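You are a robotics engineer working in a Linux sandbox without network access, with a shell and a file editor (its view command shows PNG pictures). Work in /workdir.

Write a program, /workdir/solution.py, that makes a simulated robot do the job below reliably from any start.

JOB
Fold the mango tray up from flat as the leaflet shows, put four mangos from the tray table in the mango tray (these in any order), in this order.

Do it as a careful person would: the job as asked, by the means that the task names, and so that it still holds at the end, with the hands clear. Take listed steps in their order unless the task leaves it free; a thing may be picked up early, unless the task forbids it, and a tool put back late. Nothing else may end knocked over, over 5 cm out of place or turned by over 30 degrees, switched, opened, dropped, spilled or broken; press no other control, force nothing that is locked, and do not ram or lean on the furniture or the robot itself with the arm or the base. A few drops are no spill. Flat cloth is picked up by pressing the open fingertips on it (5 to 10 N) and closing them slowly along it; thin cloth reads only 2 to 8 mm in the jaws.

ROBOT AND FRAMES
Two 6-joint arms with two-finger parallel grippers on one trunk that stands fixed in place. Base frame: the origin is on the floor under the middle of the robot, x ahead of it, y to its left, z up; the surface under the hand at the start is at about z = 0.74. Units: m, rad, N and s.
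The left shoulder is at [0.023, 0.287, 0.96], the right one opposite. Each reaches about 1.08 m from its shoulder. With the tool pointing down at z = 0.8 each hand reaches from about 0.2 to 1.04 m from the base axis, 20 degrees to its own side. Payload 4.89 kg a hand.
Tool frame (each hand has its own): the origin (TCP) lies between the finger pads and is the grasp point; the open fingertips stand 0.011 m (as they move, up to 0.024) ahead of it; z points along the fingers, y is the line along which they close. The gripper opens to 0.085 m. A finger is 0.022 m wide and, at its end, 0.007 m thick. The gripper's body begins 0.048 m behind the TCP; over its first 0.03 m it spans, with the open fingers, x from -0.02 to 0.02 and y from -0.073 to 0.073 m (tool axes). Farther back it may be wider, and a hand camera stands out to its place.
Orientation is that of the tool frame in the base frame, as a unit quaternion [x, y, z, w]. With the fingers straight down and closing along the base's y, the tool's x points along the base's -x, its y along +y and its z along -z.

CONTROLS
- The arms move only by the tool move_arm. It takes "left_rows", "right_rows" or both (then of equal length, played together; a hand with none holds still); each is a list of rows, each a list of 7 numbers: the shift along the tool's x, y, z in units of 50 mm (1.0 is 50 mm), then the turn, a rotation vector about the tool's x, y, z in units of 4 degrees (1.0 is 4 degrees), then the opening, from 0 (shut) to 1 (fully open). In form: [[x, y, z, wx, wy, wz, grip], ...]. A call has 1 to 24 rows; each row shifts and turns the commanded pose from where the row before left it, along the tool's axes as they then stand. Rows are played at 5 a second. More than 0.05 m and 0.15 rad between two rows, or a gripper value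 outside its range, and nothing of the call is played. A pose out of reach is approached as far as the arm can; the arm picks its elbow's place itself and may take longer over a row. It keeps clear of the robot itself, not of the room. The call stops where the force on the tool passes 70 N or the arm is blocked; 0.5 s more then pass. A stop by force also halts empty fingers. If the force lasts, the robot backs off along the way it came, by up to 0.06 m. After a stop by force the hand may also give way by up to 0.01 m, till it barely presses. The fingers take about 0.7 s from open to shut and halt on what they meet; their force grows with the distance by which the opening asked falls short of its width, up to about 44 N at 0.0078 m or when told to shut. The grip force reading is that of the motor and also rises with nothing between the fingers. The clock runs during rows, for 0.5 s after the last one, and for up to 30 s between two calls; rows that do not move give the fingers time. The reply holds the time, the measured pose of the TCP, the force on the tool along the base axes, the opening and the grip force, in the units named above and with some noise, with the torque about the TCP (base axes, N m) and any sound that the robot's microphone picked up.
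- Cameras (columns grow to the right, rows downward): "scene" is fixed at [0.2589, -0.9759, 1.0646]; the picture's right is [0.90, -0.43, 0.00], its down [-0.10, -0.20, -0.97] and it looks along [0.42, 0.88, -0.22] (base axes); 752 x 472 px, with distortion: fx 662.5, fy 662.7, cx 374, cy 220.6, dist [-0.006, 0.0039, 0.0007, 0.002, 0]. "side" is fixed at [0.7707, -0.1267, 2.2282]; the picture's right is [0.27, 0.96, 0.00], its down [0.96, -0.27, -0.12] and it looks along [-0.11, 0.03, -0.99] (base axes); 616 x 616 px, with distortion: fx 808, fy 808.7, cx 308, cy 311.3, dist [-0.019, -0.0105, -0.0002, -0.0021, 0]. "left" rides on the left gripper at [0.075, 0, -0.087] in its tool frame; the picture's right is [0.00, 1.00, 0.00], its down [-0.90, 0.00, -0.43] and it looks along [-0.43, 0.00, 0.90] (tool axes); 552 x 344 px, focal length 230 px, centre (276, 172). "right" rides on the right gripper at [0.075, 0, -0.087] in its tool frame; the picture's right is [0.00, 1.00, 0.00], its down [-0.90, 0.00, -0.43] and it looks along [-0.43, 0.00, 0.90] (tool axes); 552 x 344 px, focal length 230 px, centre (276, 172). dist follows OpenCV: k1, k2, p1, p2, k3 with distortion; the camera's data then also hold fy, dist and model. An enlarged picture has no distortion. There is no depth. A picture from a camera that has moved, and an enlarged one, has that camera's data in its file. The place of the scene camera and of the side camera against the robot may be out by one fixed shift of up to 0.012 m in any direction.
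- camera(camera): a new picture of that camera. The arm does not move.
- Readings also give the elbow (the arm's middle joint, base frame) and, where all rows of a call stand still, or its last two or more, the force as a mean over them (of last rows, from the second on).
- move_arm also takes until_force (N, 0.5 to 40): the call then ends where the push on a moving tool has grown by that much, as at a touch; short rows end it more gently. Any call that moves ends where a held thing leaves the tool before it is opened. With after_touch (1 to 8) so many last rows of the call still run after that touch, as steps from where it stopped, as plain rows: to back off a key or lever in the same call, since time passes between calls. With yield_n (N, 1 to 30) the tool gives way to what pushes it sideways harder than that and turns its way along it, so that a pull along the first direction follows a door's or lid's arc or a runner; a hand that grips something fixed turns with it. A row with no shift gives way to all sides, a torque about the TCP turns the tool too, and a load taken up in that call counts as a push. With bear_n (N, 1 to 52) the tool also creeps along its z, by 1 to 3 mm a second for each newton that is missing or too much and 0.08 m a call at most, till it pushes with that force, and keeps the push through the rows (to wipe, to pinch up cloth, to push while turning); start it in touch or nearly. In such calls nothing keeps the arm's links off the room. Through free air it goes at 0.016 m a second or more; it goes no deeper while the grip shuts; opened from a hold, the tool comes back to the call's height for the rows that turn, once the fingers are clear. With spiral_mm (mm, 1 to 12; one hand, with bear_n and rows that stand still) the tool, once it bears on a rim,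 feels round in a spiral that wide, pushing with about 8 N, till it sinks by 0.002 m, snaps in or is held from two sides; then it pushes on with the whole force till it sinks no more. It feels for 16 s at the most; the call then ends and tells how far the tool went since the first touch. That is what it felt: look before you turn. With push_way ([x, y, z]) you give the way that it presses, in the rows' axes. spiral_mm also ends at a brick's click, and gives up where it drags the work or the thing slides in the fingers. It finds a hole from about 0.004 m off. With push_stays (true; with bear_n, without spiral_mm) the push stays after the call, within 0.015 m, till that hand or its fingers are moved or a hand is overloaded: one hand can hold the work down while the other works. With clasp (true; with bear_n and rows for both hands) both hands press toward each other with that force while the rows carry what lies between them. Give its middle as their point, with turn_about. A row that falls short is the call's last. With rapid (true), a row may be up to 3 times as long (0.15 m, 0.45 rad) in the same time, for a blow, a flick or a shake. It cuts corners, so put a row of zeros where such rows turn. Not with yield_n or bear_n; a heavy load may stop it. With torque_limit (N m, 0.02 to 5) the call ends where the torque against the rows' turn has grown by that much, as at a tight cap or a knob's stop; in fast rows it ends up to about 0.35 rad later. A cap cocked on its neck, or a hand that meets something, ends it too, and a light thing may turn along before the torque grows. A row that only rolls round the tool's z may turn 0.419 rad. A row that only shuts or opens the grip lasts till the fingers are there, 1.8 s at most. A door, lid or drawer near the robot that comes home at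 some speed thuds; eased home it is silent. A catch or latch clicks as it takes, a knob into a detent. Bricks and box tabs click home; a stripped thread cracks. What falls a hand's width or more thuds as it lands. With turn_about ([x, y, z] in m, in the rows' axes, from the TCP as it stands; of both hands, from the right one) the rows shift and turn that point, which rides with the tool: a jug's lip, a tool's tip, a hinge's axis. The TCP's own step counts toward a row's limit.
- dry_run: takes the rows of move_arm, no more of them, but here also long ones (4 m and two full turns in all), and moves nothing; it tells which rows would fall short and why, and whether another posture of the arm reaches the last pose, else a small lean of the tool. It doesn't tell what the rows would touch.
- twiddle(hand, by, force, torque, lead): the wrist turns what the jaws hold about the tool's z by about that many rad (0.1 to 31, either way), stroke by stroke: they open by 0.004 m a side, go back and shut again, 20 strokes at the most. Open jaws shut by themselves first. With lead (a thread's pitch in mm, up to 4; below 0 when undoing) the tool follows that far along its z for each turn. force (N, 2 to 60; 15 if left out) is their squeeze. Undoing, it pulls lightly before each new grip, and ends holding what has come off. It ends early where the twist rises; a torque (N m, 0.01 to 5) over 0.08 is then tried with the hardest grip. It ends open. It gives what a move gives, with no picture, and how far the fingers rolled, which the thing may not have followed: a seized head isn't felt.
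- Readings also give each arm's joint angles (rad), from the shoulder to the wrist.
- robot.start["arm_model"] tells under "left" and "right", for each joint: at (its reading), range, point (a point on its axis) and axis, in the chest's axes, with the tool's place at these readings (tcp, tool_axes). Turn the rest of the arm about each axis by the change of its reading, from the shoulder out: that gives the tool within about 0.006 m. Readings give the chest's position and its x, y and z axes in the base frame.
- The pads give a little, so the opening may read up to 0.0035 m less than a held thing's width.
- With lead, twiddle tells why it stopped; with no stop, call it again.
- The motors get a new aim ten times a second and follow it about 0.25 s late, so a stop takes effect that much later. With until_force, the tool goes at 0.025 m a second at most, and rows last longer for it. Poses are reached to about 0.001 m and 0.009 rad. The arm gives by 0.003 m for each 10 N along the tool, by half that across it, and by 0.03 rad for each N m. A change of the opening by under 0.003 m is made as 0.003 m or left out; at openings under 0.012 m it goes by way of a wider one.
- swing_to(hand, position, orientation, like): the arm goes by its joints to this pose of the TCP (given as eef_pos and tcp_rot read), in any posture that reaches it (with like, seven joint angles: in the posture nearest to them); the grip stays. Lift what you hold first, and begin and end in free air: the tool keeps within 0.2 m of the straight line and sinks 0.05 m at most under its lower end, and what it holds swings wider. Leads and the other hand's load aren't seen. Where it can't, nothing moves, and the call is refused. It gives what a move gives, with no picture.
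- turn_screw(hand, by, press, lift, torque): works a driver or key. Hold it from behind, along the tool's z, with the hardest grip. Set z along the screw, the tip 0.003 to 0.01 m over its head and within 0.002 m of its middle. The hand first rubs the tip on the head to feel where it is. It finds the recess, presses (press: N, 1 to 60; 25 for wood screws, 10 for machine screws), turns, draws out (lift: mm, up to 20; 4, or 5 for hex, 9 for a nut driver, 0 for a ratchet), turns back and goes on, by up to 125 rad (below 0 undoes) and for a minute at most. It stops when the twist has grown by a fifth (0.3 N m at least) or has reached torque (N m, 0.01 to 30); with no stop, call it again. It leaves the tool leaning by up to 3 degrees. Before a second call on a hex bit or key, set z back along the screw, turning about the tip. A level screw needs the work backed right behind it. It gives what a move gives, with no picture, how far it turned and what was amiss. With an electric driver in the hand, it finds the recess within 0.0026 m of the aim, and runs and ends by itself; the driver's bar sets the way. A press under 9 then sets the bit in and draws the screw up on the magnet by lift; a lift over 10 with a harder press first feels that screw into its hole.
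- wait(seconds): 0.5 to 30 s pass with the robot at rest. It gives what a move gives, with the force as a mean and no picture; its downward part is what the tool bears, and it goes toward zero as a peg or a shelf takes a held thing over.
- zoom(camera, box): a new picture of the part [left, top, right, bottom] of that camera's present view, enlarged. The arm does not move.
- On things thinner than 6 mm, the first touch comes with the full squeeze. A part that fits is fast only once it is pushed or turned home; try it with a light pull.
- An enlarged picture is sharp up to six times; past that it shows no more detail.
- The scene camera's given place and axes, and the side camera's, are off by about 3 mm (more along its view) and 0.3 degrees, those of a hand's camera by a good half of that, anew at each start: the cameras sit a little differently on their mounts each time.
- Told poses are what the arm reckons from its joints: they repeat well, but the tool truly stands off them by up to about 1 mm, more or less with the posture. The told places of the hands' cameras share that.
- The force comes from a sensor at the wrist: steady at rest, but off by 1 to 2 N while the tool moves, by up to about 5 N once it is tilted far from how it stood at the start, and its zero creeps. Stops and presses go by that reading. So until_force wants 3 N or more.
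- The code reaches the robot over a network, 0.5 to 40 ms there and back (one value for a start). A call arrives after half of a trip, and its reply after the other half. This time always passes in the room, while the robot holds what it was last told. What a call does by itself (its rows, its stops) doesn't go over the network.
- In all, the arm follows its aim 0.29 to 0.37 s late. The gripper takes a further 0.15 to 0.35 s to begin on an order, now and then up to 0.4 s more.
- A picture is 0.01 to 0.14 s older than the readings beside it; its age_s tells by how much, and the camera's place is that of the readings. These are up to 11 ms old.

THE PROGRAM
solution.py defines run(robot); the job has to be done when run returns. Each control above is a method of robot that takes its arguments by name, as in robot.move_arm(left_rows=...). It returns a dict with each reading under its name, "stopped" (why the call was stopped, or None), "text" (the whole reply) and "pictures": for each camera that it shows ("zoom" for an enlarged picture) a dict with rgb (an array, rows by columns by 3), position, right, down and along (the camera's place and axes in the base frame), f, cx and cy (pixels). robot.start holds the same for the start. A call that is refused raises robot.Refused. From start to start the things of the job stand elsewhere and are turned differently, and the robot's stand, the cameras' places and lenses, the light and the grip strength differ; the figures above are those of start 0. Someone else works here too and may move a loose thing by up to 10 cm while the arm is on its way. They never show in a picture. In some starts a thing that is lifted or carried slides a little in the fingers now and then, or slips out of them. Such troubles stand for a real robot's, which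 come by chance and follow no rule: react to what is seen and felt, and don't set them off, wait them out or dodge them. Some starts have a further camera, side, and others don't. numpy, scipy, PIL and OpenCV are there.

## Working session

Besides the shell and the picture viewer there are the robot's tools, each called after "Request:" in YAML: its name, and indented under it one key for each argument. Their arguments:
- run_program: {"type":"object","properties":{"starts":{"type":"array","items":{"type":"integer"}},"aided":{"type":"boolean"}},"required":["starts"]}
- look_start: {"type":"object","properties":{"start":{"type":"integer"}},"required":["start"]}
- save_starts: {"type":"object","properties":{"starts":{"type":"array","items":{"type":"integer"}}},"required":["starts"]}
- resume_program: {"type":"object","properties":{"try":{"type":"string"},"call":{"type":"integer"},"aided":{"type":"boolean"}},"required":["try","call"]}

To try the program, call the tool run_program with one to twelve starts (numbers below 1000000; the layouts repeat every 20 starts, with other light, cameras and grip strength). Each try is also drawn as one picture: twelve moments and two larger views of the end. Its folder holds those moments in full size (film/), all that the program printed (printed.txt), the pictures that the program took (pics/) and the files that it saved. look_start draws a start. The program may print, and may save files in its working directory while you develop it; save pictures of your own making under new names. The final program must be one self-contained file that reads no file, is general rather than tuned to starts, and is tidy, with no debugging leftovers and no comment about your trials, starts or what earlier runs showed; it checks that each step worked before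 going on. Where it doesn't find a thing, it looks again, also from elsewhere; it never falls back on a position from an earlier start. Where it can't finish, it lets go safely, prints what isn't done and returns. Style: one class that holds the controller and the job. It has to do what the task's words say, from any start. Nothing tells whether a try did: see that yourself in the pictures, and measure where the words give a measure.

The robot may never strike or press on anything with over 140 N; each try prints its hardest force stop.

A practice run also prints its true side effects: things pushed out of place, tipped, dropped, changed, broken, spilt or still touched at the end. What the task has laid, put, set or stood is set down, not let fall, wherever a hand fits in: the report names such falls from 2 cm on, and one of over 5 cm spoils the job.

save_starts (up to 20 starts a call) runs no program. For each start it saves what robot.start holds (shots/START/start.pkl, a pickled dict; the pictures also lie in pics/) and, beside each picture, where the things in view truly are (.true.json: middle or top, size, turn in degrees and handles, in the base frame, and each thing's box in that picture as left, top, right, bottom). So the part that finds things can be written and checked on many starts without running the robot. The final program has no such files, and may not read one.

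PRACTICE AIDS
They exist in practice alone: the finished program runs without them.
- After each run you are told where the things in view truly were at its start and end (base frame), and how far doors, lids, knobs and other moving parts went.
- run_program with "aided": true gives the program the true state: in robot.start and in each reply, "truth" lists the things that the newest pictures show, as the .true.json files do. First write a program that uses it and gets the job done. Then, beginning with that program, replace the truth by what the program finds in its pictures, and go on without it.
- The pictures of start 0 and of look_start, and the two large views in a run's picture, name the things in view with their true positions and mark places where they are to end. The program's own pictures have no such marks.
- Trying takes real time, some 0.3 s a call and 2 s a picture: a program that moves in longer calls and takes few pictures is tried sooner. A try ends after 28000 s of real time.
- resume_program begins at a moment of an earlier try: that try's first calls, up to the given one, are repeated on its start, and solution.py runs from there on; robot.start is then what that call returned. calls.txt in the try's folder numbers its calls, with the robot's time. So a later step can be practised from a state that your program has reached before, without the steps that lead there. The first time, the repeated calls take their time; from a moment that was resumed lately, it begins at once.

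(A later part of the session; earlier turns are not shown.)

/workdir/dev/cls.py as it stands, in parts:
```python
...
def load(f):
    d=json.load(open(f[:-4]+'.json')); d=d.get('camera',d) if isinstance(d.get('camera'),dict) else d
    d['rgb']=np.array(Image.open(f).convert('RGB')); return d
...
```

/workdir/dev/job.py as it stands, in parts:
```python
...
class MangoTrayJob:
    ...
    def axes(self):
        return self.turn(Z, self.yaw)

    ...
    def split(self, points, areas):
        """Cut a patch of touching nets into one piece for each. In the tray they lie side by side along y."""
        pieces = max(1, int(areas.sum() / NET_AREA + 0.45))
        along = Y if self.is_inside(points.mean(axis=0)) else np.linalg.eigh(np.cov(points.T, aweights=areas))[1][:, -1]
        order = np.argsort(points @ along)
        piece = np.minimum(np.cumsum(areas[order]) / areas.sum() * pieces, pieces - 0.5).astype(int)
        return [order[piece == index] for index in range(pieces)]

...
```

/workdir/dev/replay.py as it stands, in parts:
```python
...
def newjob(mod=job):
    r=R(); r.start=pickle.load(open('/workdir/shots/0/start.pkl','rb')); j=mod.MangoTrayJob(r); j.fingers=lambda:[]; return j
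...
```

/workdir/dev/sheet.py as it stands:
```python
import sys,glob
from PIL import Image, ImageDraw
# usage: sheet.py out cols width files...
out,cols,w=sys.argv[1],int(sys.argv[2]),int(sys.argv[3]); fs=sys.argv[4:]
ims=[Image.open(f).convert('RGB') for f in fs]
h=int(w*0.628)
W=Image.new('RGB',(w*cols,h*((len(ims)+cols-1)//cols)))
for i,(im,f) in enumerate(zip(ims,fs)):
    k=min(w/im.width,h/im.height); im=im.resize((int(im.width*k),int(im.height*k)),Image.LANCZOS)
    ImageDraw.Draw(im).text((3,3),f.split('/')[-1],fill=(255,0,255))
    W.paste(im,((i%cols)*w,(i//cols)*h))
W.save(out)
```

View /workdir/runs/070_start58211/film.png

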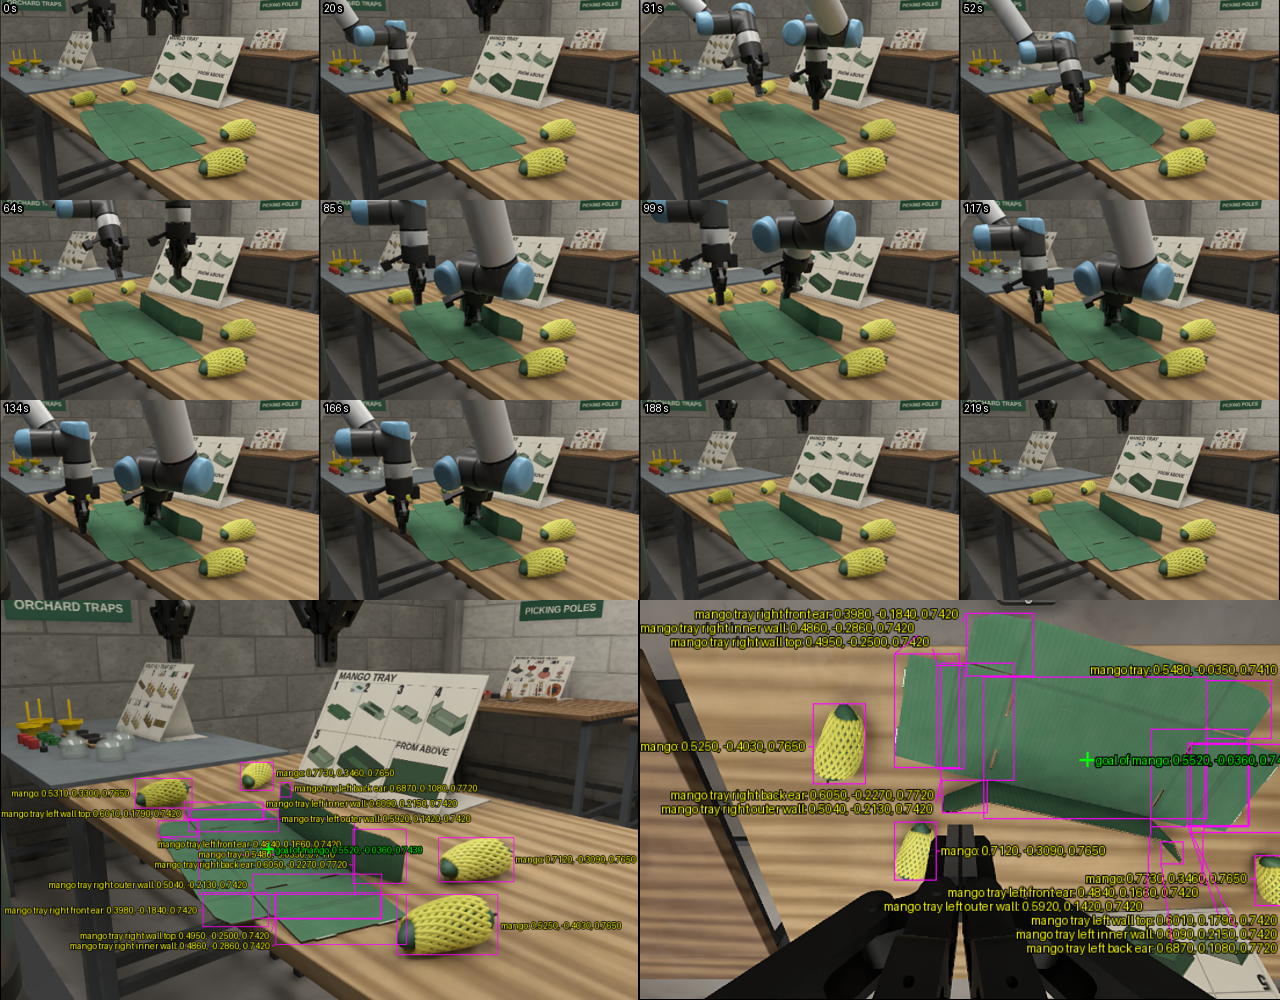

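```bash
cd /workdir; cut -c1-200 runs/070_start58211/calls.txt | sed -n 1,80p; cat dev/replay.py; cat dev/wrap.py
```

```text
1 2.1 s move_arm
2 2.1 s camera
3 2.1 s camera
4 4.1 s move_arm
5 4.1 s camera
6 5.8 s move_arm
7 8.3 s move_arm
8 10.0 s move_arm
9 12.5 s move_arm
10 14.0 s move_arm
11 15.0 s move_arm
12 15.9 s move_arm
13 19.7 s move_arm
14 21.4 s move_arm
15 23.0 s move_arm
16 25.1 s move_arm
17 25.1 s camera
18 25.1 s camera
19 27.7 s move_arm
20 27.7 s camera
21 27.7 s camera
22 31.2 s move_arm
23 34.0 s move_arm
24 38.4 s move_arm
25 39.8 s move_arm
26 40.7 s move_arm
27 41.5 s move_arm
28 42.4 s move_arm
29 43.9 s move_arm
30 44.7 s move_arm
31 45.6 s move_arm
32 46.4 s move_arm
33 52.2 s move_arm
34 53.6 s move_arm
35 57.7 s move_arm
36 58.5 s move_arm
37 60.8 s move_arm
38 62.1 s move_arm
39 63.5 s move_arm
40 65.4 s move_arm
41 65.4 s camera
42 65.5 s camera
43 68.3 s move_arm
44 68.4 s camera
45 68.4 s camera
46 73.9 s move_arm
47 75.4 s move_arm
48 76.4 s move_arm
49 77.3 s move_arm
50 78.2 s move_arm
51 79.6 s move_arm
52 80.5 s move_arm
53 85.3 s move_arm
54 86.8 s move_arm
55 90.8 s move_arm
56 92.3 s move_arm
57 93.8 s move_arm
58 95.6 s move_arm
59 95.7 s camera
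60 95.7 s camera
61 99.0 s move_arm
62 99.0 s camera
63 99.0 s camera
64 103.6 s move_arm
65 105.0 s move_arm
66 106.1 s move_arm
67 107.0 s move_arm
68 107.8 s move_arm
69 109.3 s move_arm
70 110.2 s move_arm
71 111.0 s move_arm
72 115.9 s move_arm
73 117.3 s move_arm
74 121.4 s move_arm
75 122.9 s move_arm
76 124.3 s move_arm
77 126.2 s move_arm
78 126.2 s camera
79 126.2 s camera
80 129.5 s move_arm
"""Yield (dir, job, truth string, stage, context) for each SURVEY/confirm of logged aided runs, with views rebuilt."""
import sys,glob,re,json,pickle,numpy as np,importlib
from PIL import Image
sys.path.insert(0,'/workdir/dev'); import job
class R: Refused=ValueError
def newjob(mod=job):
    r=R(); r.start=pickle.load(open('/workdir/shots/0/start.pkl','rb')); j=mod.MangoTrayJob(r); j.fingers=lambda:[]; return j
def pic(f):
    p=json.load(open(f[:-4]+'.json')); p['rgb']=np.array(Image.open(f).convert('RGB')); return p
def events(d):
    fs=[f for f in sorted(glob.glob(d+'/pics/*.png')) if re.search(r'_(left|right)\.png',f) and '/000_' not in f]
    i=0; cur=None; step=None; fits=[]
    for l in open(d+'/log.txt'):
        if l.startswith('  look'):
            n=2 if '()' in l else 1
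            cur=fs[i:i+n]; i+=n; fits=[]
        m=re.match(r'\s+fit (\w+) misfit (\S+) origin \[\s*(\S+)\s+(\S+)\s+\S+\s*\] yaw (\S+)',l)
        if m: fits.append((float(m[2]),np.array([float(m[3]),float(m[4]),740])/1000,float(m[5])))
        m=re.match(r'(raise_wall|fold_ears|fold_end|pack_one|part_mangos) #\d+ t\d+ ?(-?\d)?',l)
        if m: step=(m[1],int(m[2]) if m[2] else 0)
        if l.startswith('SURVEY') or l.startswith('  confirm'):
            _,o,y=min(fits,key=lambda f:f[0])
            ms=[(np.array(list(map(float,a.split())))/1000,float(b)) for a,b in re.findall(r'm\[([^\]]*)\]@(-?\d+)',l)]
            yield dict(kind=l.split()[0],files=cur,origin=o,yaw=y,step=step,mangos=ms,line=l.strip(),angles={k:float(v) for k,v in re.findall(r'(\w+)=(-?\d+)',l)})


# ---------------- dev-only logging wrapper
import time as _time
np.set_printoptions(precision=1, suppress=True, linewidth=220)
_LOG = []
SNAP = True
def log(*a):
    with open('log.txt', 'a') as f: print(*a, file=f)
class Proxy:
    def __init__(s, r): s.r = r; s.start = r.start; s.Refused = r.Refused; s.n = 0; s.job = None; s.truth = r.start.get('truth'); s.t = 0
    def __getattr__(s, name):
        fn = getattr(s.r, name)
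        def call(**kw):
            s.n += 1
            try: rep = fn(**kw)
            except s.Refused as e:
                log(f'  #{s.n} {name} REFUSED {e}'); raise
            s.t = rep.get('t', s.t)
            if rep.get('truth') and rep.get('pictures'): s.truth = rep['truth']
            j = s.job
            if 'left_eef_pos' in rep and name != 'camera' and name != 'zoom':
                keep = j.readings; j.readings = rep
                moved = [h for h in HAND.values() if f'{h}_rows' in kw]
                n = len(kw[moved[0] + '_rows']) if moved else 0
                log(f'  #{s.n} t{s.t:.0f} {name[:5]} n{n}', *[f"{h[0].upper() if h in moved else h[0]}{np.round(j.tips(h)*1000).astype(int)} F{np.round(j.force(h)).astype(int)} g{j.gap(h)*1000:.1f}/{rep[h+'_gripper_force']:.0f}" for h in HAND.values()],
                    ('STOP ' + rep['stopped'][:90]) if rep['stopped'] else '', *[l for l in rep['text'].splitlines() if l.startswith('heard') or 'short' in l])
                j.readings = keep
            return rep
        return call
class Dev(MangoTrayJob):
    def __init__(s, robot):
        p = Proxy(robot); p.job = s
        if 'left_eef_pos' not in robot.start: p.start = robot.wait(seconds=0.5)
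        super().__init__(p)
    def state(s):
        t = s.robot.truth
        if not t: return ''
        out = []
        for x in t:
            if x['name'] == 'mango tray': out.append(f"tray{np.round(s.in_tray(np.array(x['centre']))*1000).astype(int)} yaw{(x['yaw']-s.yaw)%180-90:.1f} tilt{x['tilt']}")
            elif x['name'] == 'mango': out.append(f"m{np.round(s.in_tray(np.array(x['centre']))*1000).astype(int)}@{(x['yaw']-s.yaw+90)%180-90:.0f}")
            elif 'now' in x: out.append(f"{''.join(w[0] for w in x['name'][11:].split())}={x['now']:.0f}")
        return ' '.join(sorted(out))
    def snap(s):
        if SNAP: s.robot.camera(camera='scene')
    def look(s, *h):
        super().look(*h); log(f'  look #{s.robot.n}', h)
    def fit_tray(s):
        ok = super().fit_tray()
        log(f'  fit {ok} misfit {s.misfit([s.faces(v, s.shape) for v in s.views]):.3f} origin {np.round(s.origin*1000,1)} yaw {s.yaw:.1f}'); return ok
    def survey(s, *a, **k):
        r = super().survey(*a, **k)
        log(f'SURVEY #{s.robot.n} t{s.robot.t:.0f} stage {r} walls {s.shape["wall",1]},{s.shape["wall",-1]} o{np.round(s.origin[:2]*1000)}/{s.yaw:.1f}', s.state()); log('   mangos', *[f"{np.round(m['at']*1000).astype(int)}@{m['heading']:.0f} s{m['seen']:.2f} c{1000*s.clearance(m['at'],m['heading']):.0f}" for m in s.mangos()]); return r
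    def confirm_tray(s):
        super().confirm_tray(); log('  confirm', s.state())
def _traced(name):
    base = getattr(MangoTrayJob, name)
    def f(s, *a, **k):
        log(f'{name} #{s.robot.n} t{s.robot.t:.0f}', *[np.round(x,3) if isinstance(x,np.ndarray) else x for x in a if not callable(x) and not isinstance(x, (list, dict))])
        try: return base(s, *a, **k)
        except RuntimeError as e:
            if not getattr(e, 'seen', 0): e.seen = 1; log(f'!! {name}: {e}'); s.snap(); log('   ', s.state())
            raise
    setattr(Dev, name, f)
for _n in ('raise_wall fold_ears square_walls fold_end lift_edge lower_fork lock_end hold_floor pick carry set_down put_back withdraw pack_one make_room part_mangos surround release').split():
    if hasattr(MangoTrayJob, _n): _traced(_n)
def run(robot):
    t0 = _time.time(); j = Dev(robot)
    try: j.run()
    finally: log('END', j.robot.n, j.robot.t, f'real {_time.time()-t0:.0f}'); print(f't={j.robot.t:.0f} real {_time.time()-t0:.0f}')
```

```bash
cd /workdir; cat dev/job.py dev/wrap.py > solution.py; ls runs/070_start58211/film; python3 dev/sheet.py /tmp/s.png 2 640 runs/070_start58211/pics/051_left.png runs/070_start58211/pics/052_right.png runs/070_start58211/pics/054_left.png runs/070_start58211/pics/055_right.png runs/070_start58211/pics/000_side.png runs/070_start58211/pics/000_scene.png
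```

```text
00_0s.png
01_20s.png
02_31s.png
03_52s.png
04_64s.png
05_85s.png
06_99s.png
07_117s.png
08_134s.png
09_166s.png
10_188s.png
11_219s.png
```

View /tmp/s.png

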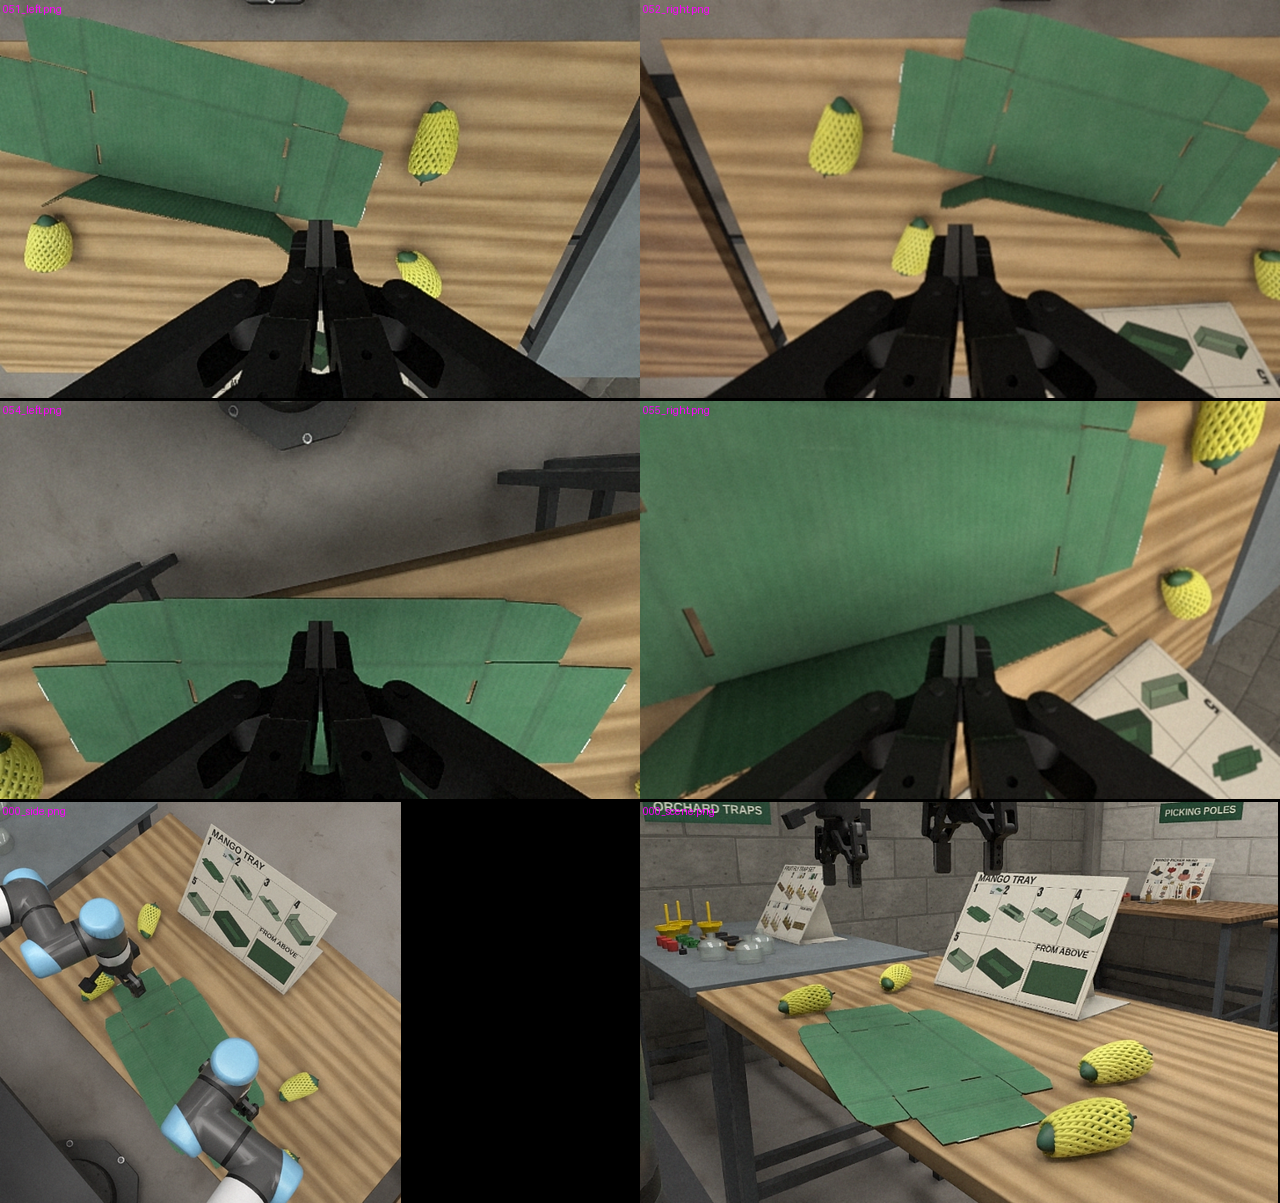

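Request:
run_program:
  starts: [58211,11]
  aided: true

```text
start 58211: the program ran to its end; ended at 535 s after 338 calls; force stops 0; side effects: none; picture: runs/071_start58211/film.png
truly, at the start (base frame, m): mango tray middle [0.55, -0.036, 0.741], turned -104.0 degrees; mango middle [0.773, 0.346, 0.765], turned 32.0 degrees; mango tray inside top [0.554, -0.037, 0.743], turned -104.0 degrees; mango middle [0.712, -0.309, 0.765], turned -21.0 degrees; mango middle [0.523, 0.292, 0.765], turned -5.0 degrees; mango middle [0.525, -0.403, 0.765], turned -24.0 degrees; mango tray left outer wall middle [0.593, 0.142, 0.741], turned to 0.0 degrees (shut 90.0, open 0.0); mango tray left front ear middle [0.486, 0.165, 0.741], turned to 0.0 degrees (shut 90.0, open 0.0); mango tray left wall top middle [0.602, 0.178, 0.741], turned to 0.0 degrees (shut 90.0, open 0.0); mango tray left inner wall middle [0.611, 0.215, 0.741], turned to 0.0 degrees (shut 90.0, open 0.0); mango tray right outer wall middle [0.507, -0.214, 0.741], turned to 0.0 degrees (shut 90.0, open 0.0); mango tray right wall top middle [0.498, -0.251, 0.741], turned to 0.0 degrees (shut 90.0, open 0.0); mango tray right inner wall middle [0.489, -0.287, 0.741], turned to 0.0 degrees (shut 90.0, open 0.0); mango tray left back ear middle [0.699, 0.113, 0.741], turned to 0.0 degrees (shut 90.0, open 0.0); mango tray right back ear middle [0.614, -0.237, 0.741], turned to 0.0 degrees (shut 90.0, open 0.0); mango tray right front ear middle [0.401, -0.185, 0.741], turned to 0.0 degrees (shut 90.0, open 0.0)
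truly, at the end (base frame, m): mango tray middle [0.555, -0.031, 0.741], turned -104.0 degrees; mango middle [0.579, 0.075, 0.769], turned -14.0 degrees; mango tray inside top [0.559, -0.032, 0.743], turned -104.0 degrees; mango middle [0.539, -0.077, 0.769], turned -16.0 degrees; mango middle [0.525, -0.135, 0.768], turned -14.0 degrees; mango middle [0.56, 0.0, 0.768], turned -16.0 degrees; mango tray right wall top middle [0.521, -0.172, 0.81], turned to 90.5 degrees (shut 90.0, open 0.0); mango tray left wall top middle [0.59, 0.11, 0.811], turned to 89.7 degrees (shut 90.0, open 0.0); mango tray right inner wall middle [0.522, -0.168, 0.776], turned to 88.9 degrees (shut 90.0, open 0.0); mango tray right outer wall middle [0.52, -0.175, 0.776], turned to 89.6 degrees (shut 90.0, open 0.0); mango tray right front ear middle [0.48, -0.162, 0.775], turned to 89.6 degrees (shut 90.0, open 0.0); mango tray left front ear middle [0.549, 0.12, 0.775], turned to 89.6 degrees (shut 90.0, open 0.0); mango tray right back ear middle [0.561, -0.182, 0.775], turned to 89.6 degrees (shut 90.0, open 0.0); mango tray left inner wall middle [0.589, 0.106, 0.776], turned to 89.7 degrees (shut 90.0, open 0.0); mango tray left outer wall middle [0.591, 0.113, 0.776], turned to 89.6 degrees (shut 90.0, open 0.0); mango tray front wall middle [0.481, -0.013, 0.776], turned to 89.3 degrees (shut 90.0, open 0.0)
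truly, parts that move: mango tray left outer wall turns from 90 (shut) to 0 (open) degrees: 0 at the start, 0 to 90.4 on the way, 89.6 at the end; mango tray left front ear turns from 90 (shut) to 0 (open) degrees: 0 at the start, -74.3 to 90.3 on the way, 89.6 at the end; mango tray left wall top turns from 90 (shut) to 0 (open) degrees: 0 at the start, -0.3 to 92.4 on the way, 89.7 at the end; mango tray left inner wall turns from 90 (shut) to 0 (open) degrees: 0 at the start, 0 to 122.7 on the way, 89.7 at the end; mango tray right outer wall turns from 90 (shut) to 0 (open) degrees: 0 at the start, -0.4 to 90.5 on the way, 89.6 at the end; mango tray right wall top turns from 90 (shut) to 0 (open) degrees: 0 at the start, -0.4 to 91.7 on the way, 90.5 at the end; mango tray right inner wall turns from 90 (shut) to 0 (open) degrees: 0 at the start, 0 to 138.5 on the way, 88.9 at the end; mango tray left back ear turns from 90 (shut) to 0 (open) degrees: 0 at the start, -78.8 to 90.4 on the way, 89.6 at the end
Folding the front wall: the wall was not under the finger.
Folding the front wall: the wall was not under the finger.
The tray is folded and holds four mangos.
t=535 real 791

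start 11: the program ran to its end; ended at 449 s after 288 calls; force stops 0; side effects: none; picture: runs/071_start11/film.png
truly, at the start (base frame, m): mango tray middle [0.55, -0.036, 0.741], turned -104.0 degrees; mango middle [0.773, 0.346, 0.765], turned 32.0 degrees; mango tray inside top [0.554, -0.037, 0.743], turned -104.0 degrees; mango middle [0.712, -0.309, 0.765], turned -21.0 degrees; mango middle [0.523, 0.292, 0.765], turned -5.0 degrees; mango middle [0.525, -0.403, 0.765], turned -24.0 degrees; mango tray right outer wall middle [0.507, -0.214, 0.741], turned to 0.0 degrees (shut 90.0, open 0.0); mango tray right wall top middle [0.498, -0.251, 0.741], turned to 0.0 degrees (shut 90.0, open 0.0); mango tray right back ear middle [0.614, -0.237, 0.741], turned to 0.0 degrees (shut 90.0, open 0.0); mango tray right inner wall middle [0.489, -0.287, 0.741], turned to 0.0 degrees (shut 90.0, open 0.0); mango tray left front ear middle [0.486, 0.165, 0.741], turned to 0.0 degrees (shut 90.0, open 0.0); mango tray left outer wall middle [0.593, 0.142, 0.741], turned to 0.0 degrees (shut 90.0, open 0.0); mango tray left wall top middle [0.602, 0.178, 0.741], turned to 0.0 degrees (shut 90.0, open 0.0); mango tray left inner wall middle [0.611, 0.215, 0.741], turned to 0.0 degrees (shut 90.0, open 0.0); mango tray right front ear middle [0.401, -0.185, 0.741], turned to 0.0 degrees (shut 90.0, open 0.0); mango tray back wall middle [0.658, -0.062, 0.741], turned to 0.0 degrees (shut 90.0, open 0.0)
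truly, at the end (base frame, m): mango tray middle [0.554, -0.037, 0.741], turned -104.0 degrees; mango middle [0.58, 0.069, 0.768], turned -12.0 degrees; mango tray inside top [0.558, -0.038, 0.743], turned -104.0 degrees; mango middle [0.539, -0.084, 0.768], turned -15.0 degrees; mango middle [0.53, -0.144, 0.769], turned -14.0 degrees; mango middle [0.559, -0.008, 0.768], turned -16.0 degrees; mango tray right wall top middle [0.519, -0.178, 0.81], turned to 91.1 degrees (shut 90.0, open 0.0); mango tray left wall top middle [0.59, 0.104, 0.811], turned to 87.2 degrees (shut 90.0, open 0.0); mango tray right inner wall middle [0.52, -0.174, 0.776], turned to 88.3 degrees (shut 90.0, open 0.0); mango tray right outer wall middle [0.518, -0.181, 0.776], turned to 89.6 degrees (shut 90.0, open 0.0); mango tray right front ear middle [0.478, -0.167, 0.775], turned to 89.6 degrees (shut 90.0, open 0.0); mango tray left front ear middle [0.549, 0.114, 0.775], turned to 89.6 degrees (shut 90.0, open 0.0); mango tray right back ear middle [0.559, -0.188, 0.775], turned to 89.6 degrees (shut 90.0, open 0.0); mango tray left inner wall middle [0.589, 0.1, 0.777], turned to 92.2 degrees (shut 90.0, open 0.0); mango tray left outer wall middle [0.59, 0.107, 0.776], turned to 89.6 degrees (shut 90.0, open 0.0); mango tray front wall middle [0.479, -0.018, 0.776], turned to 89.3 degrees (shut 90.0, open 0.0)
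truly, parts that move: mango tray right outer wall turns from 90 (shut) to 0 (open) degrees: 0 at the start, 0 to 90.4 on the way, 89.6 at the end; mango tray right wall top turns from 90 (shut) to 0 (open) degrees: 0 at the start, -0.6 to 92.5 on the way, 91.1 at the end; mango tray right back ear turns from 90 (shut) to 0 (open) degrees: 0 at the start, -78.8 to 90 on the way, 89.6 at the end; mango tray right inner wall turns from 90 (shut) to 0 (open) degrees: 0 at the start, 0 to 136.8 on the way, 88.3 at the end; mango tray left front ear turns from 90 (shut) to 0 (open) degrees: 0 at the start, -78.8 to 90 on the way, 89.6 at the end; mango tray left outer wall turns from 90 (shut) to 0 (open) degrees: 0 at the start, 0 to 90.4 on the way, 89.6 at the end; mango tray left wall top turns from 90 (shut) to 0 (open) degrees: 0 at the start, -0.3 to 89.1 on the way, 87.2 at the end; mango tray left inner wall turns from 90 (shut) to 0 (open) degrees: 0 at the start, 0 to 131.1 on the way, 92.2 at the end
The tray is folded and holds four mangos.
t=449 real 701
```

```bash
cd /workdir; cp dev/job_v7.py solution.py; awk '/^raise_wall.* -1 /{p=1} /^fold_ears/{p=0} p' runs/071_start58211/log.txt | cut -c1-190 | grep -v "fit " ; echo ======; awk '/^raise_wall.* -1 /{p=1} /^fold_ears/{p=0} p' runs/071_start11/log.txt | cut -c1-190 | grep -v "fit "
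```

```text
raise_wall #42 t66 -1 0
hold_floor #42 t66 right (0.035, -0.025) -30 (8, None, 38) left (-0.164, -0.015, 0)
  #43 t69 move_ n8 L[-165  -16   96] F[ 0  0 -3] g0.0/18 R[ 33 -24  94] F[ 1  1 -1] g0.0/12 
  look #45 ()
  confirm bw=84 fw=0 lbe=-38 lfe=0 low=0 m[  65 -363   25]@-10 m[ 225 -227   25]@-7 m[-104  350   25]@8 m[128 424  25]@46 rbe=-38 rfe=0 riw=-0 row=0 rwt=-0 tray[ 2 -1  1] yaw-0.2 tilt0
  #46 t74 move_ n3 L[-163  -15    3] F[ 0  0 -3] g0.0/18 R[ 35 -25   9] F[1 0 0] g0.0/13 
  #47 t75 move_ n4 L[-164  -15   -1] F[ 0  0 -1] g0.0/18 R[ 35 -25   4] F[-7 -4 24] g0.0/12 
  #48 t76 move_ n2 L[-164  -16   -2] F[0 0 0] g0.0/18 R[ 35 -25   4] F[ 2 -4 31] g0.0/12 
  #49 t77 move_ n1 L[-164  -16   -2] F[0 0 0] g0.0/18 R[ 35 -25   4] F[ 8 -3 34] g0.0/12 
  #50 t78 move_ n1 L[-164  -16   -3] F[0 0 0] g0.0/18 R[ 35 -25   4] F[ 8 -3 36] g0.0/13 
lift_edge #50 t78 left [-1. -0. -0.] 0.14500000000000002 0.0685 22 76
  #51 t80 move_ n4 L[-161  -15   -4] F[-23   0   5] g0.0/18 r[ 35 -25   4] F[ 9 -3 36] g0.0/13 
  #52 t80 move_ n1 L[-161  -15   -4] F[-23   0   5] g0.0/18 r[ 35 -25   4] F[ 9 -3 36] g0.0/12 
  #53 t81 move_ n1 L[-161  -15   -4] F[-21  -2   1] g0.0/17 r[ 35 -25   4] F[ 8 -3 36] g0.0/12 
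  #54 t86 move_ n21 L[-110  -15   89] F[0 0 0] g0.0/18 r[ 40 -25   3] F[ 8 -3 36] g0.0/13 
  #55 t88 move_ n4 L[-158   60   14] F[ 0  0 -1] g0.0/17 r[ 40 -25   3] F[ 5 -1 40] g0.0/13 
  #56 t92 move_ n17 L[-31  59  12] F[0 0 0] g0.0/18 r[ 40 -25   3] F[ 5 -2 40] g0.0/13 
!! raise_wall: the wall was not under the finger
    bw=84 fw=0 lbe=-38 lfe=0 low=0 lwt=-0 m[  71 -363   25]@-10 m[ 230 -227   25]@-7 m[-99 350  25]@8 m[133 424  25]@46 rbe=-38 rfe=0 row=0 rwt=-0 tray[ 7 -1  1] yaw-0.2 tilt0
put_back #57 t92
withdraw #57 t92
  #58 t94 move_ n4 L[-31  58 150] F[0 0 0] g0.0/18 r[ 40 -25   3] F[ 5 -2 40] g0.0/13 
  #59 t96 move_ n4 l[-30  58 149] F[0 0 0] g0.0/18 R[ 39 -25 149] F[ 0  1 -1] g0.0/14 
  #60 t97 move_ n6 L[-86 184 296] F[0 0 0] g0.0/18 R[   9 -205  296] F[-1  0  0] g0.0/13 
  look #62 ()
SURVEY #62 t97 stage 0 walls 84,0 o[547. -34.]/-13.8 lbe=-38 lfe=0 liw=-0 low=0 lwt=-0 m[  67 -364   25]@-10 m[ 226 -228   25]@-7 m[-103  349   25]@8 m[129 423  25]@46 rbe=-38 rfe=0 riw=-0 r
   mangos [-101  350]@7 s1.00 c27 [  74 -367]@-15 s1.06 c15 [ 236 -229]@-6 s0.92 c31 [127 428]@60 s0.70 c84
make_room #62 t97
raise_wall #62 t97 -1 0
hold_floor #62 t97 right (0.035, -0.025) -30 (8, None, 38) left (-0.164, -0.015, 0)
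  #63 t101 move_ n8 L[-163  -15   95] F[0 0 0] g0.0/18 R[ 35 -25  94] F[0 0 0] g0.0/13 
  look #65 ()
  confirm bw=84 fw=0 lbe=-38 lfe=0 low=0 m[  67 -363   25]@-10 m[ 225 -227   25]@-7 m[-105  350   25]@8 m[127 424  25]@46 rbe=-38 rfe=0 riw=-0 row=0 rwt=-0 tray[ 2 -1  1] yaw-0.1 tilt0
  #66 t106 move_ n3 L[-164  -15    3] F[ 0  0 -1] g0.0/18 R[ 35 -25   9] F[ 0  1 -1] g0.0/12 
  #67 t108 move_ n4 L[-165  -15   -1] F[0 0 0] g0.0/18 R[ 35 -25   4] F[-5 -3 25] g0.0/12 
  #68 t109 move_ n2 L[-165  -14   -1] F[0 0 0] g0.0/18 R[ 35 -24   4] F[ 2 -1 33] g0.0/13 
  #69 t109 move_ n1 L[-164  -14   -2] F[0 0 0] g0.0/18 R[ 35 -24   4] F[ 6 -3 36] g0.0/13 
  #70 t110 move_ n1 L[-165  -14   -3] F[0 0 1] g0.0/18 R[ 35 -24   4] F[ 6 -3 37] g0.0/12 
lift_edge #70 t110 left [-1. -0. -0.] 0.14500000000000002 0.0685 22 76
  #71 t112 move_ n4 L[-161  -15   -3] F[-21  -2   5] g0.0/18 r[ 35 -25   4] F[ 7 -3 36] g0.0/13 
  #72 t113 move_ n1 L[-161  -15   -3] F[-21  -2   4] g0.0/18 r[ 35 -25   4] F[ 7 -3 36] g0.0/12 
  #73 t118 move_ n21 L[-111  -14   89] F[0 0 0] g0.0/18 r[ 39 -25   4] F[ 6 -3 37] g0.0/13 
  #74 t119 move_ n4 L[-159   61   14] F[1 0 0] g0.0/18 r[ 39 -25   3] F[ 8 -3 36] g0.0/12 
  #75 t123 move_ n17 L[-32  60  12] F[0 0 1] g0.0/18 r[ 39 -24   3] F[ 6 -3 36] g0.0/12 
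!! raise_wall: the wall was not under the finger
    bw=84 fw=0 lbe=-38 lfe=0 low=0 lwt=-0 m[  71 -363   25]@-10 m[ 230 -227   25]@-7 m[-100  350   25]@8 m[132 424  25]@46 rbe=-38 rfe=0 row=0 rwt=-0 tray[ 6 -1  1] yaw-0.1 tilt0
put_back #76 t123
withdraw #76 t123
  #77 t125 move_ n4 L[-33  60 150] F[ 0 -1  0] g0.0/17 r[ 39 -24   3] F[ 6 -3 37] g0.0/12 
  #78 t127 move_ n4 l[-32  60 149] F[0 0 0] g0.0/18 R[ 39 -24 150] F[ 0 -1  0] g0.0/13 
  #79 t129 move_ n6 L[-87 184 295] F[0 0 0] g0.0/18 R[   9 -204  297] F[-1 -1  0] g0.0/12 
  look #81 ()
SURVEY #81 t129 stage 0 walls 84,0 o[546. -34.]/-13.8 lbe=-38 lfe=0 liw=-0 low=0 lwt=-0 m[  68 -364   25]@-10 m[ 227 -228   25]@-7 m[-102  349   25]@8 m[130 423  25]@46 rbe=-38 rfe=0 riw=-0 
   mangos [-100  350]@6 s1.00 c27 [  74 -367]@-15 s1.06 c15 [ 237 -229]@-8 s0.93 c31 [126 427]@61 s0.69 c83
make_room #81 t129
raise_wall #81 t129 -1 0
hold_floor #81 t129 right (0.035, -0.025) -30 (8, None, 38) left (-0.164, -0.015, 0)
  #82 t132 move_ n8 L[-163  -14   94] F[0 0 0] g0.0/18 R[ 36 -26  93] F[ 0 -1  0] g0.0/13 
  look #84 ()
  confirm bw=84 fw=0 lbe=-38 lfe=0 low=0 m[  67 -363   25]@-10 m[ 226 -227   25]@-7 m[-104  350   25]@8 m[129 424  25]@46 rbe=-38 rfe=0 riw=-0 row=0 rwt=-0 tray[ 2 -1  1] yaw-0.2 tilt0
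  #85 t137 move_ n3 L[-164  -15    5] F[0 0 0] g0.0/18 R[ 35 -25   9] F[0 0 0] g0.0/13 
  #86 t139 move_ n4 L[-165  -15    1] F[0 0 0] g0.0/18 R[ 35 -25   4] F[-5 -3 23] g0.0/13 
  #87 t140 move_ n2 L[-165  -16    0] F[0 0 0] g0.0/18 R[ 35 -25   3] F[ 1 -4 33] g0.0/13 
  #88 t141 move_ n1 l[-165  -15    0] F[0 0 0] g0.0/18 R[ 35 -25   3] F[ 6 -3 36] g0.0/13 
  #89 t142 move_ n1 l[-165  -15    0] F[0 0 0] g0.0/18 R[ 35 -25   3] F[ 9 -4 36] g0.0/12 
lift_edge #89 t142 left [-1. -0. -0.] 0.14500000000000002 0.0685 22 76
  #90 t143 move_ n5 L[-154  -15    0] F[-7  1  4] g0.0/12 r[ 35 -25   3] F[ 9 -4 36] g0.0/12 
  #91 t144 move_ n2 L[-154  -15    0] F[-19   0   7] g0.0/12 r[ 35 -25   3] F[10 -4 35] g0.0/12 
  #92 t145 move_ n1 L[-154  -15    1] F[-21   1   3] g0.0/12 r[ 35 -25   3] F[10 -4 35] g0.0/13 
  #93 t150 move_ n21 L[-111  -15   92] F[0 0 0] g0.0/18 r[ 33 -25   3] F[ 9 -4 36] g0.0/12 
  #94 t151 move_ n4 L[-159   60   15] F[0 0 1] g0.0/17 r[ 33 -25   3] F[ 8 -4 36] g0.0/12 
  #95 t156 move_ n17 L[-34  60  21] F[-11   1  22] g0.0/12 r[ 33 -25   3] F[10 -2 34] g0.0/13 
  #96 t158 move_ n8 L[-126   60   61] F[-1  0  0] g0.0/18 r[ 33 -25   3] F[ 9 -4 35] g0.0/12 
withdraw #96 t158
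  #97 t159 move_ n3 L[-126   60  152] F[ 0 -1  1] g0.0/17 r[ 33 -25   3] F[ 8 -4 36] g0.0/12 
  #98 t161 move_ n4 l[-126   60  151] F[0 0 0] g0.0/18 R[ 33 -25 150] F[0 0 1] g0.0/13 
  #99 t162 move_ n6 L[-87 185 297] F[0 0 0] g0.0/18 R[   8 -203  297] F[ 0 -1  1] g0.0/12 
  look #101 ()
SURVEY #101 t162 stage 5 walls 86,82 o[547. -34.]/-13.9 fw=83 lfe=-35 liw=-0 low=0 lwt=-0 m[  67 -363   25]@-10 m[ 226 -227   25]@-7 m[-104  350   25]@8 m[128 423  25]@46 rbe=-38 rfe=-36 riw
   mangos [-102  350]@6 s1.00 c27 [  73 -366]@-14 s1.06 c14 [ 235 -228]@-8 s0.93 c30 [126 428]@60 s0.73 c84
make_room #101 t162
======
raise_wall #43 t66 -1 0
hold_floor #43 t66 left (0.035, 0.025) 30 (8, None, 38) right (-0.164, 0.015, 0)
  #44 t69 move_ n9 L[36 26 94] F[0 0 0] g0.0/29 R[-164   14   95] F[-1  0  0] g0.0/33 
  look #46 ()
  confirm bw=84 fw=0 lbe=-38 lfe=0 liw=-0 low=0 lwt=-0 m[  65 -362   25]@-10 m[ 224 -226   25]@-7 m[-105  351   25]@8 m[126 425  25]@46 rbe=-38 rfe=0 row=0 tray[1 1 1] yaw-0.2 tilt0
  #47 t74 move_ n3 L[35 25  9] F[0 0 0] g0.0/30 R[-164   14    4] F[-1 -1  0] g0.0/33 
  #48 t76 move_ n4 L[35 25  3] F[-3  3 23] g0.0/29 R[-165   14    0] F[1 0 0] g0.0/33 
  #49 t76 move_ n2 L[35 25  3] F[ 1  3 30] g0.0/30 R[-164   14    0] F[ 0 -1  2] g0.0/33 
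  #50 t77 move_ n1 L[35 25  3] F[ 8  1 33] g0.0/30 r[-164   14    0] F[ 0 -1  2] g0.0/33 
  #51 t78 move_ n1 L[35 25  3] F[ 7  1 38] g0.0/30 r[-164   14    0] F[0 0 2] g0.0/33 
lift_edge #51 t78 right [-1. -0. -0.] 0.14500000000000002 0.0685 22 76
  #52 t80 move_ n4 l[35 25  3] F[ 7  1 38] g0.0/30 R[-155   14    0] F[-4  0  3] g0.0/31 
  #53 t81 move_ n2 l[35 25  3] F[ 8  0 37] g0.0/30 R[-155   14    0] F[-19   0   6] g0.0/31 
  #54 t82 move_ n1 l[35 25  3] F[ 8  0 37] g0.0/30 R[-155   14    0] F[-20   0   5] g0.0/31 
  #55 t82 move_ n1 l[35 25  3] F[ 9  1 37] g0.0/30 R[-155   14    0] F[-22   3   2] g0.0/32 
  #56 t87 move_ n21 l[34 25  3] F[ 9  1 37] g0.0/30 R[-111   14   93] F[0 0 0] g0.0/33 
  #57 t89 move_ n4 l[34 25  3] F[ 8  1 37] g0.0/30 R[-160  -61   15] F[1 1 0] g0.0/33 
  #58 t93 move_ n17 l[34 25  3] F[ 8  1 38] g0.0/30 R[-33 -61  22] F[-6 -3 21] g0.0/31 
  #59 t93 move_ n1 l[34 25  3] F[11  2 36] g0.0/30 R[-32 -61  20] F[-9 -4 27] g0.0/31 
  #60 t96 move_ n8 l[34 25  3] F[ 9  2 37] g0.0/29 R[-126  -61   61] F[ 1  0 -1] g0.0/32 
withdraw #60 t96
  #61 t98 move_ n3 l[34 25  3] F[ 6  0 38] g0.0/30 R[-128  -61  151] F[1 0 0] g0.0/33 
  #62 t99 move_ n4 L[ 34  25 150] F[ 0  1 -1] g0.0/30 r[-127  -61  150] F[1 0 0] g0.0/33 
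  #63 t102 move_ n7 L[-87 184 297] F[-2  0 -1] g0.0/30 R[   6 -205  297] F[1 1 0] g0.0/33 
  look #65 ()
SURVEY #65 t102 stage 5 walls 88,84 o[552. -37.]/-13.7 fw=84 lfe=-38 liw=-0 low=0 lwt=-0 m[  60 -362   25]@-10 m[ 220 -227   25]@-7 m[-107  352   25]@8 m[125 424  25]@46 rbe=-38 rfe=-38 riw=
   mangos [-103  351]@7 s0.98 c29 [  68 -363]@-15 s1.02 c9 [ 227 -227]@-10 s0.95 c22 [127 430]@55 s0.76 c86
make_room #65 t102
```

```bash
cd /workdir; ls shots/11 shots/11/pics; python3 - <<'E'
import json,glob
t=json.load(open(glob.glob('shots/11/pics/*scene*.true.json')[0]))
t=t if isinstance(t,list) else t
print(json.dumps(t)[:1500])
E
# finger height / force before lift_edge in all logged runs
python3 - <<'E'
import glob,re,collections
rows=[]
for f in sorted(glob.glob('/workdir/runs/0[4-7]*/log.txt')):
    L=open(f).read().splitlines()
    for i,l in enumerate(L):
        m=re.match(r'lift_edge #\d+ t\d+ (left|right) \[\s*(\S+)\s+(\S+)',l)
        if m and L[i-1].startswith('  #'):
            h=m[1][0]
            mm=re.search(r'[%s%s]\[\s*(-?\d+)\s+(-?\d+)\s+(-?\d+)\] F\[\s*(-?\d+)\s+(-?\d+)\s+(-?\d+)\]'%(h,h.upper()),L[i-1])
            if mm: rows.append((f.split('/')[-2],m[2],m[3],int(mm[3]),int(mm[6])))
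print(len(rows)); print(collections.Counter((r[3],r[4]) for r in rows).most_common())
print([r for r in rows if r[3]<0 or r[3]>1])
E
```

```text
shots/11:
pics
start.pkl

shots/11/pics:
000_left.json
000_left.png
000_left.true.json
000_right.json
000_right.png
000_right.true.json
000_scene.json
000_scene.png
000_scene.true.json
000_side.json
000_side.png
000_side.true.json
{"time_s": 0.0, "things": [{"name": "mango tray", "centre": [0.55, -0.036, 0.741], "size": [0.296, 0.153, 0.003], "yaw": -104.0, "tilt": 0, "foot_top_z": [0.74, 0.743], "box": [341, 247, 540, 344]}, {"name": "mango", "centre": [0.773, 0.346, 0.765], "size": [0.114, 0.059, 0.054], "yaw": 32.0, "tilt": 7, "foot_top_z": [0.732, 0.798], "box": [68, 345, 194, 403]}, {"name": "mango tray inside", "top": [0.554, -0.037, 0.743], "size": [0.252, 0.126], "yaw": -104.0}, {"name": "mango", "centre": [0.712, -0.309, 0.765], "size": [0.114, 0.059, 0.054], "yaw": -21.0, "tilt": 7, "foot_top_z": [0.732, 0.798], "box": [378, 190, 431, 225]}, {"name": "mango", "centre": [0.523, 0.292, 0.765], "size": [0.114, 0.059, 0.054], "yaw": -5.0, "tilt": 7, "foot_top_z": [0.732, 0.798], "box": [328, 357, 443, 431]}, {"name": "mango", "centre": [0.525, -0.403, 0.765], "size": [0.114, 0.059, 0.054], "yaw": -24.0, "tilt": 7, "foot_top_z": [0.732, 0.798], "box": [487, 187, 543, 221]}, {"name": "mango tray right outer wall", "centre": [0.507, -0.214, 0.741], "moves": "turns", "axis": [-0.97, 0.24, 0.0], "pivot": [0.515, -0.18, 0.741], "now": 0.0, "shut_open": [90.0, 0.0], "box": [451, 236, 557, 268]}, {"name": "mango tray right wall top", "centre": [0.498, -0.251, 0.741], "moves": "turns", "axis": [-0.97, 0.24, 0.0], "pivot": [0.499, -0.247, 0.741], "now": 0.0, "shut_open": [90.0, 0.0], "box": [472, 235, 556, 253]}, {"name": "mango tray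 right back ear", "centre": [0.614, -0.237, 0.741], "handles": [[0.604, -0
136
[((0, 1), 37), ((0, 2), 32), ((0, 3), 22), ((1, 3), 14), ((1, 2), 7), ((1, 1), 6), ((0, 4), 5), ((1, 4), 4), ((0, 0), 4), ((2, 3), 1), ((-1, 3), 1), ((1, 0), 1), ((-3, 0), 1), ((-3, 1), 1)]
[('042_start259', '1.', '0.', 2, 3), ('043_start1030', '1.', '0.', -1, 3), ('071_start58211', '-1.', '-0.', -3, 0), ('071_start58211', '-1.', '-0.', -3, 1)]
```

```bash
cd /workdir; cat > dev/t_edge.py <<'E'
import sys,pickle,json,glob,numpy as np,cv2
sys.path.insert(0,'dev'); import replay
from PIL import Image
tiles=[]
for s in range(20):
    st=pickle.load(open(f'shots/{s}/start.pkl','rb'))
    th=[t for f in glob.glob(f'shots/{s}/pics/*.true.json') for t in json.load(open(f))['things'] if t['name']=='mango tray'][0]
    j=replay.newjob(); j.origin=np.array([*th['centre'][:2],0.74]); j.yaw=(th['yaw'])%180-90
    xs=np.arange(0.3,-0.3,-0.002); ys=np.arange(0.42,-0.42,-0.002)
    P=j.origin+np.stack([*np.meshgrid(xs,ys,indexing='ij'),np.zeros((len(xs),len(ys)))],-1)@j.axes.T
    p=st['pictures']['scene']
    loc=(P-np.array(p['position']))@np.array([p['right'],p['down'],p['along']]).T
    uv=(np.array([p['cx'],p['cy']])+p['f']*loc[...,:2]/loc[...,2:]).astype(np.float32)
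    im=cv2.remap(np.array(p['rgb']),uv[...,0],uv[...,1],cv2.INTER_LINEAR)
    for x,y in ((0.164,0),(-0.164,0),(0,0.3085),(0,-0.3085)):
        cv2.circle(im,(int((0.42-y)/0.002),int((0.3-x)/0.002)),5,(255,0,0),1)
    cv2.putText(im,f'{s} x{j.origin[0]:.2f} yaw{j.yaw:.0f}',(5,18),0,0.6,(255,0,255),2)
    tiles.append(im)
Image.fromarray(np.vstack([np.hstack(tiles[i:i+4]) for i in range(0,20,4)])).save('/tmp/edge.png')
E
python3 dev/t_edge.py
```

```text
(no output)
```

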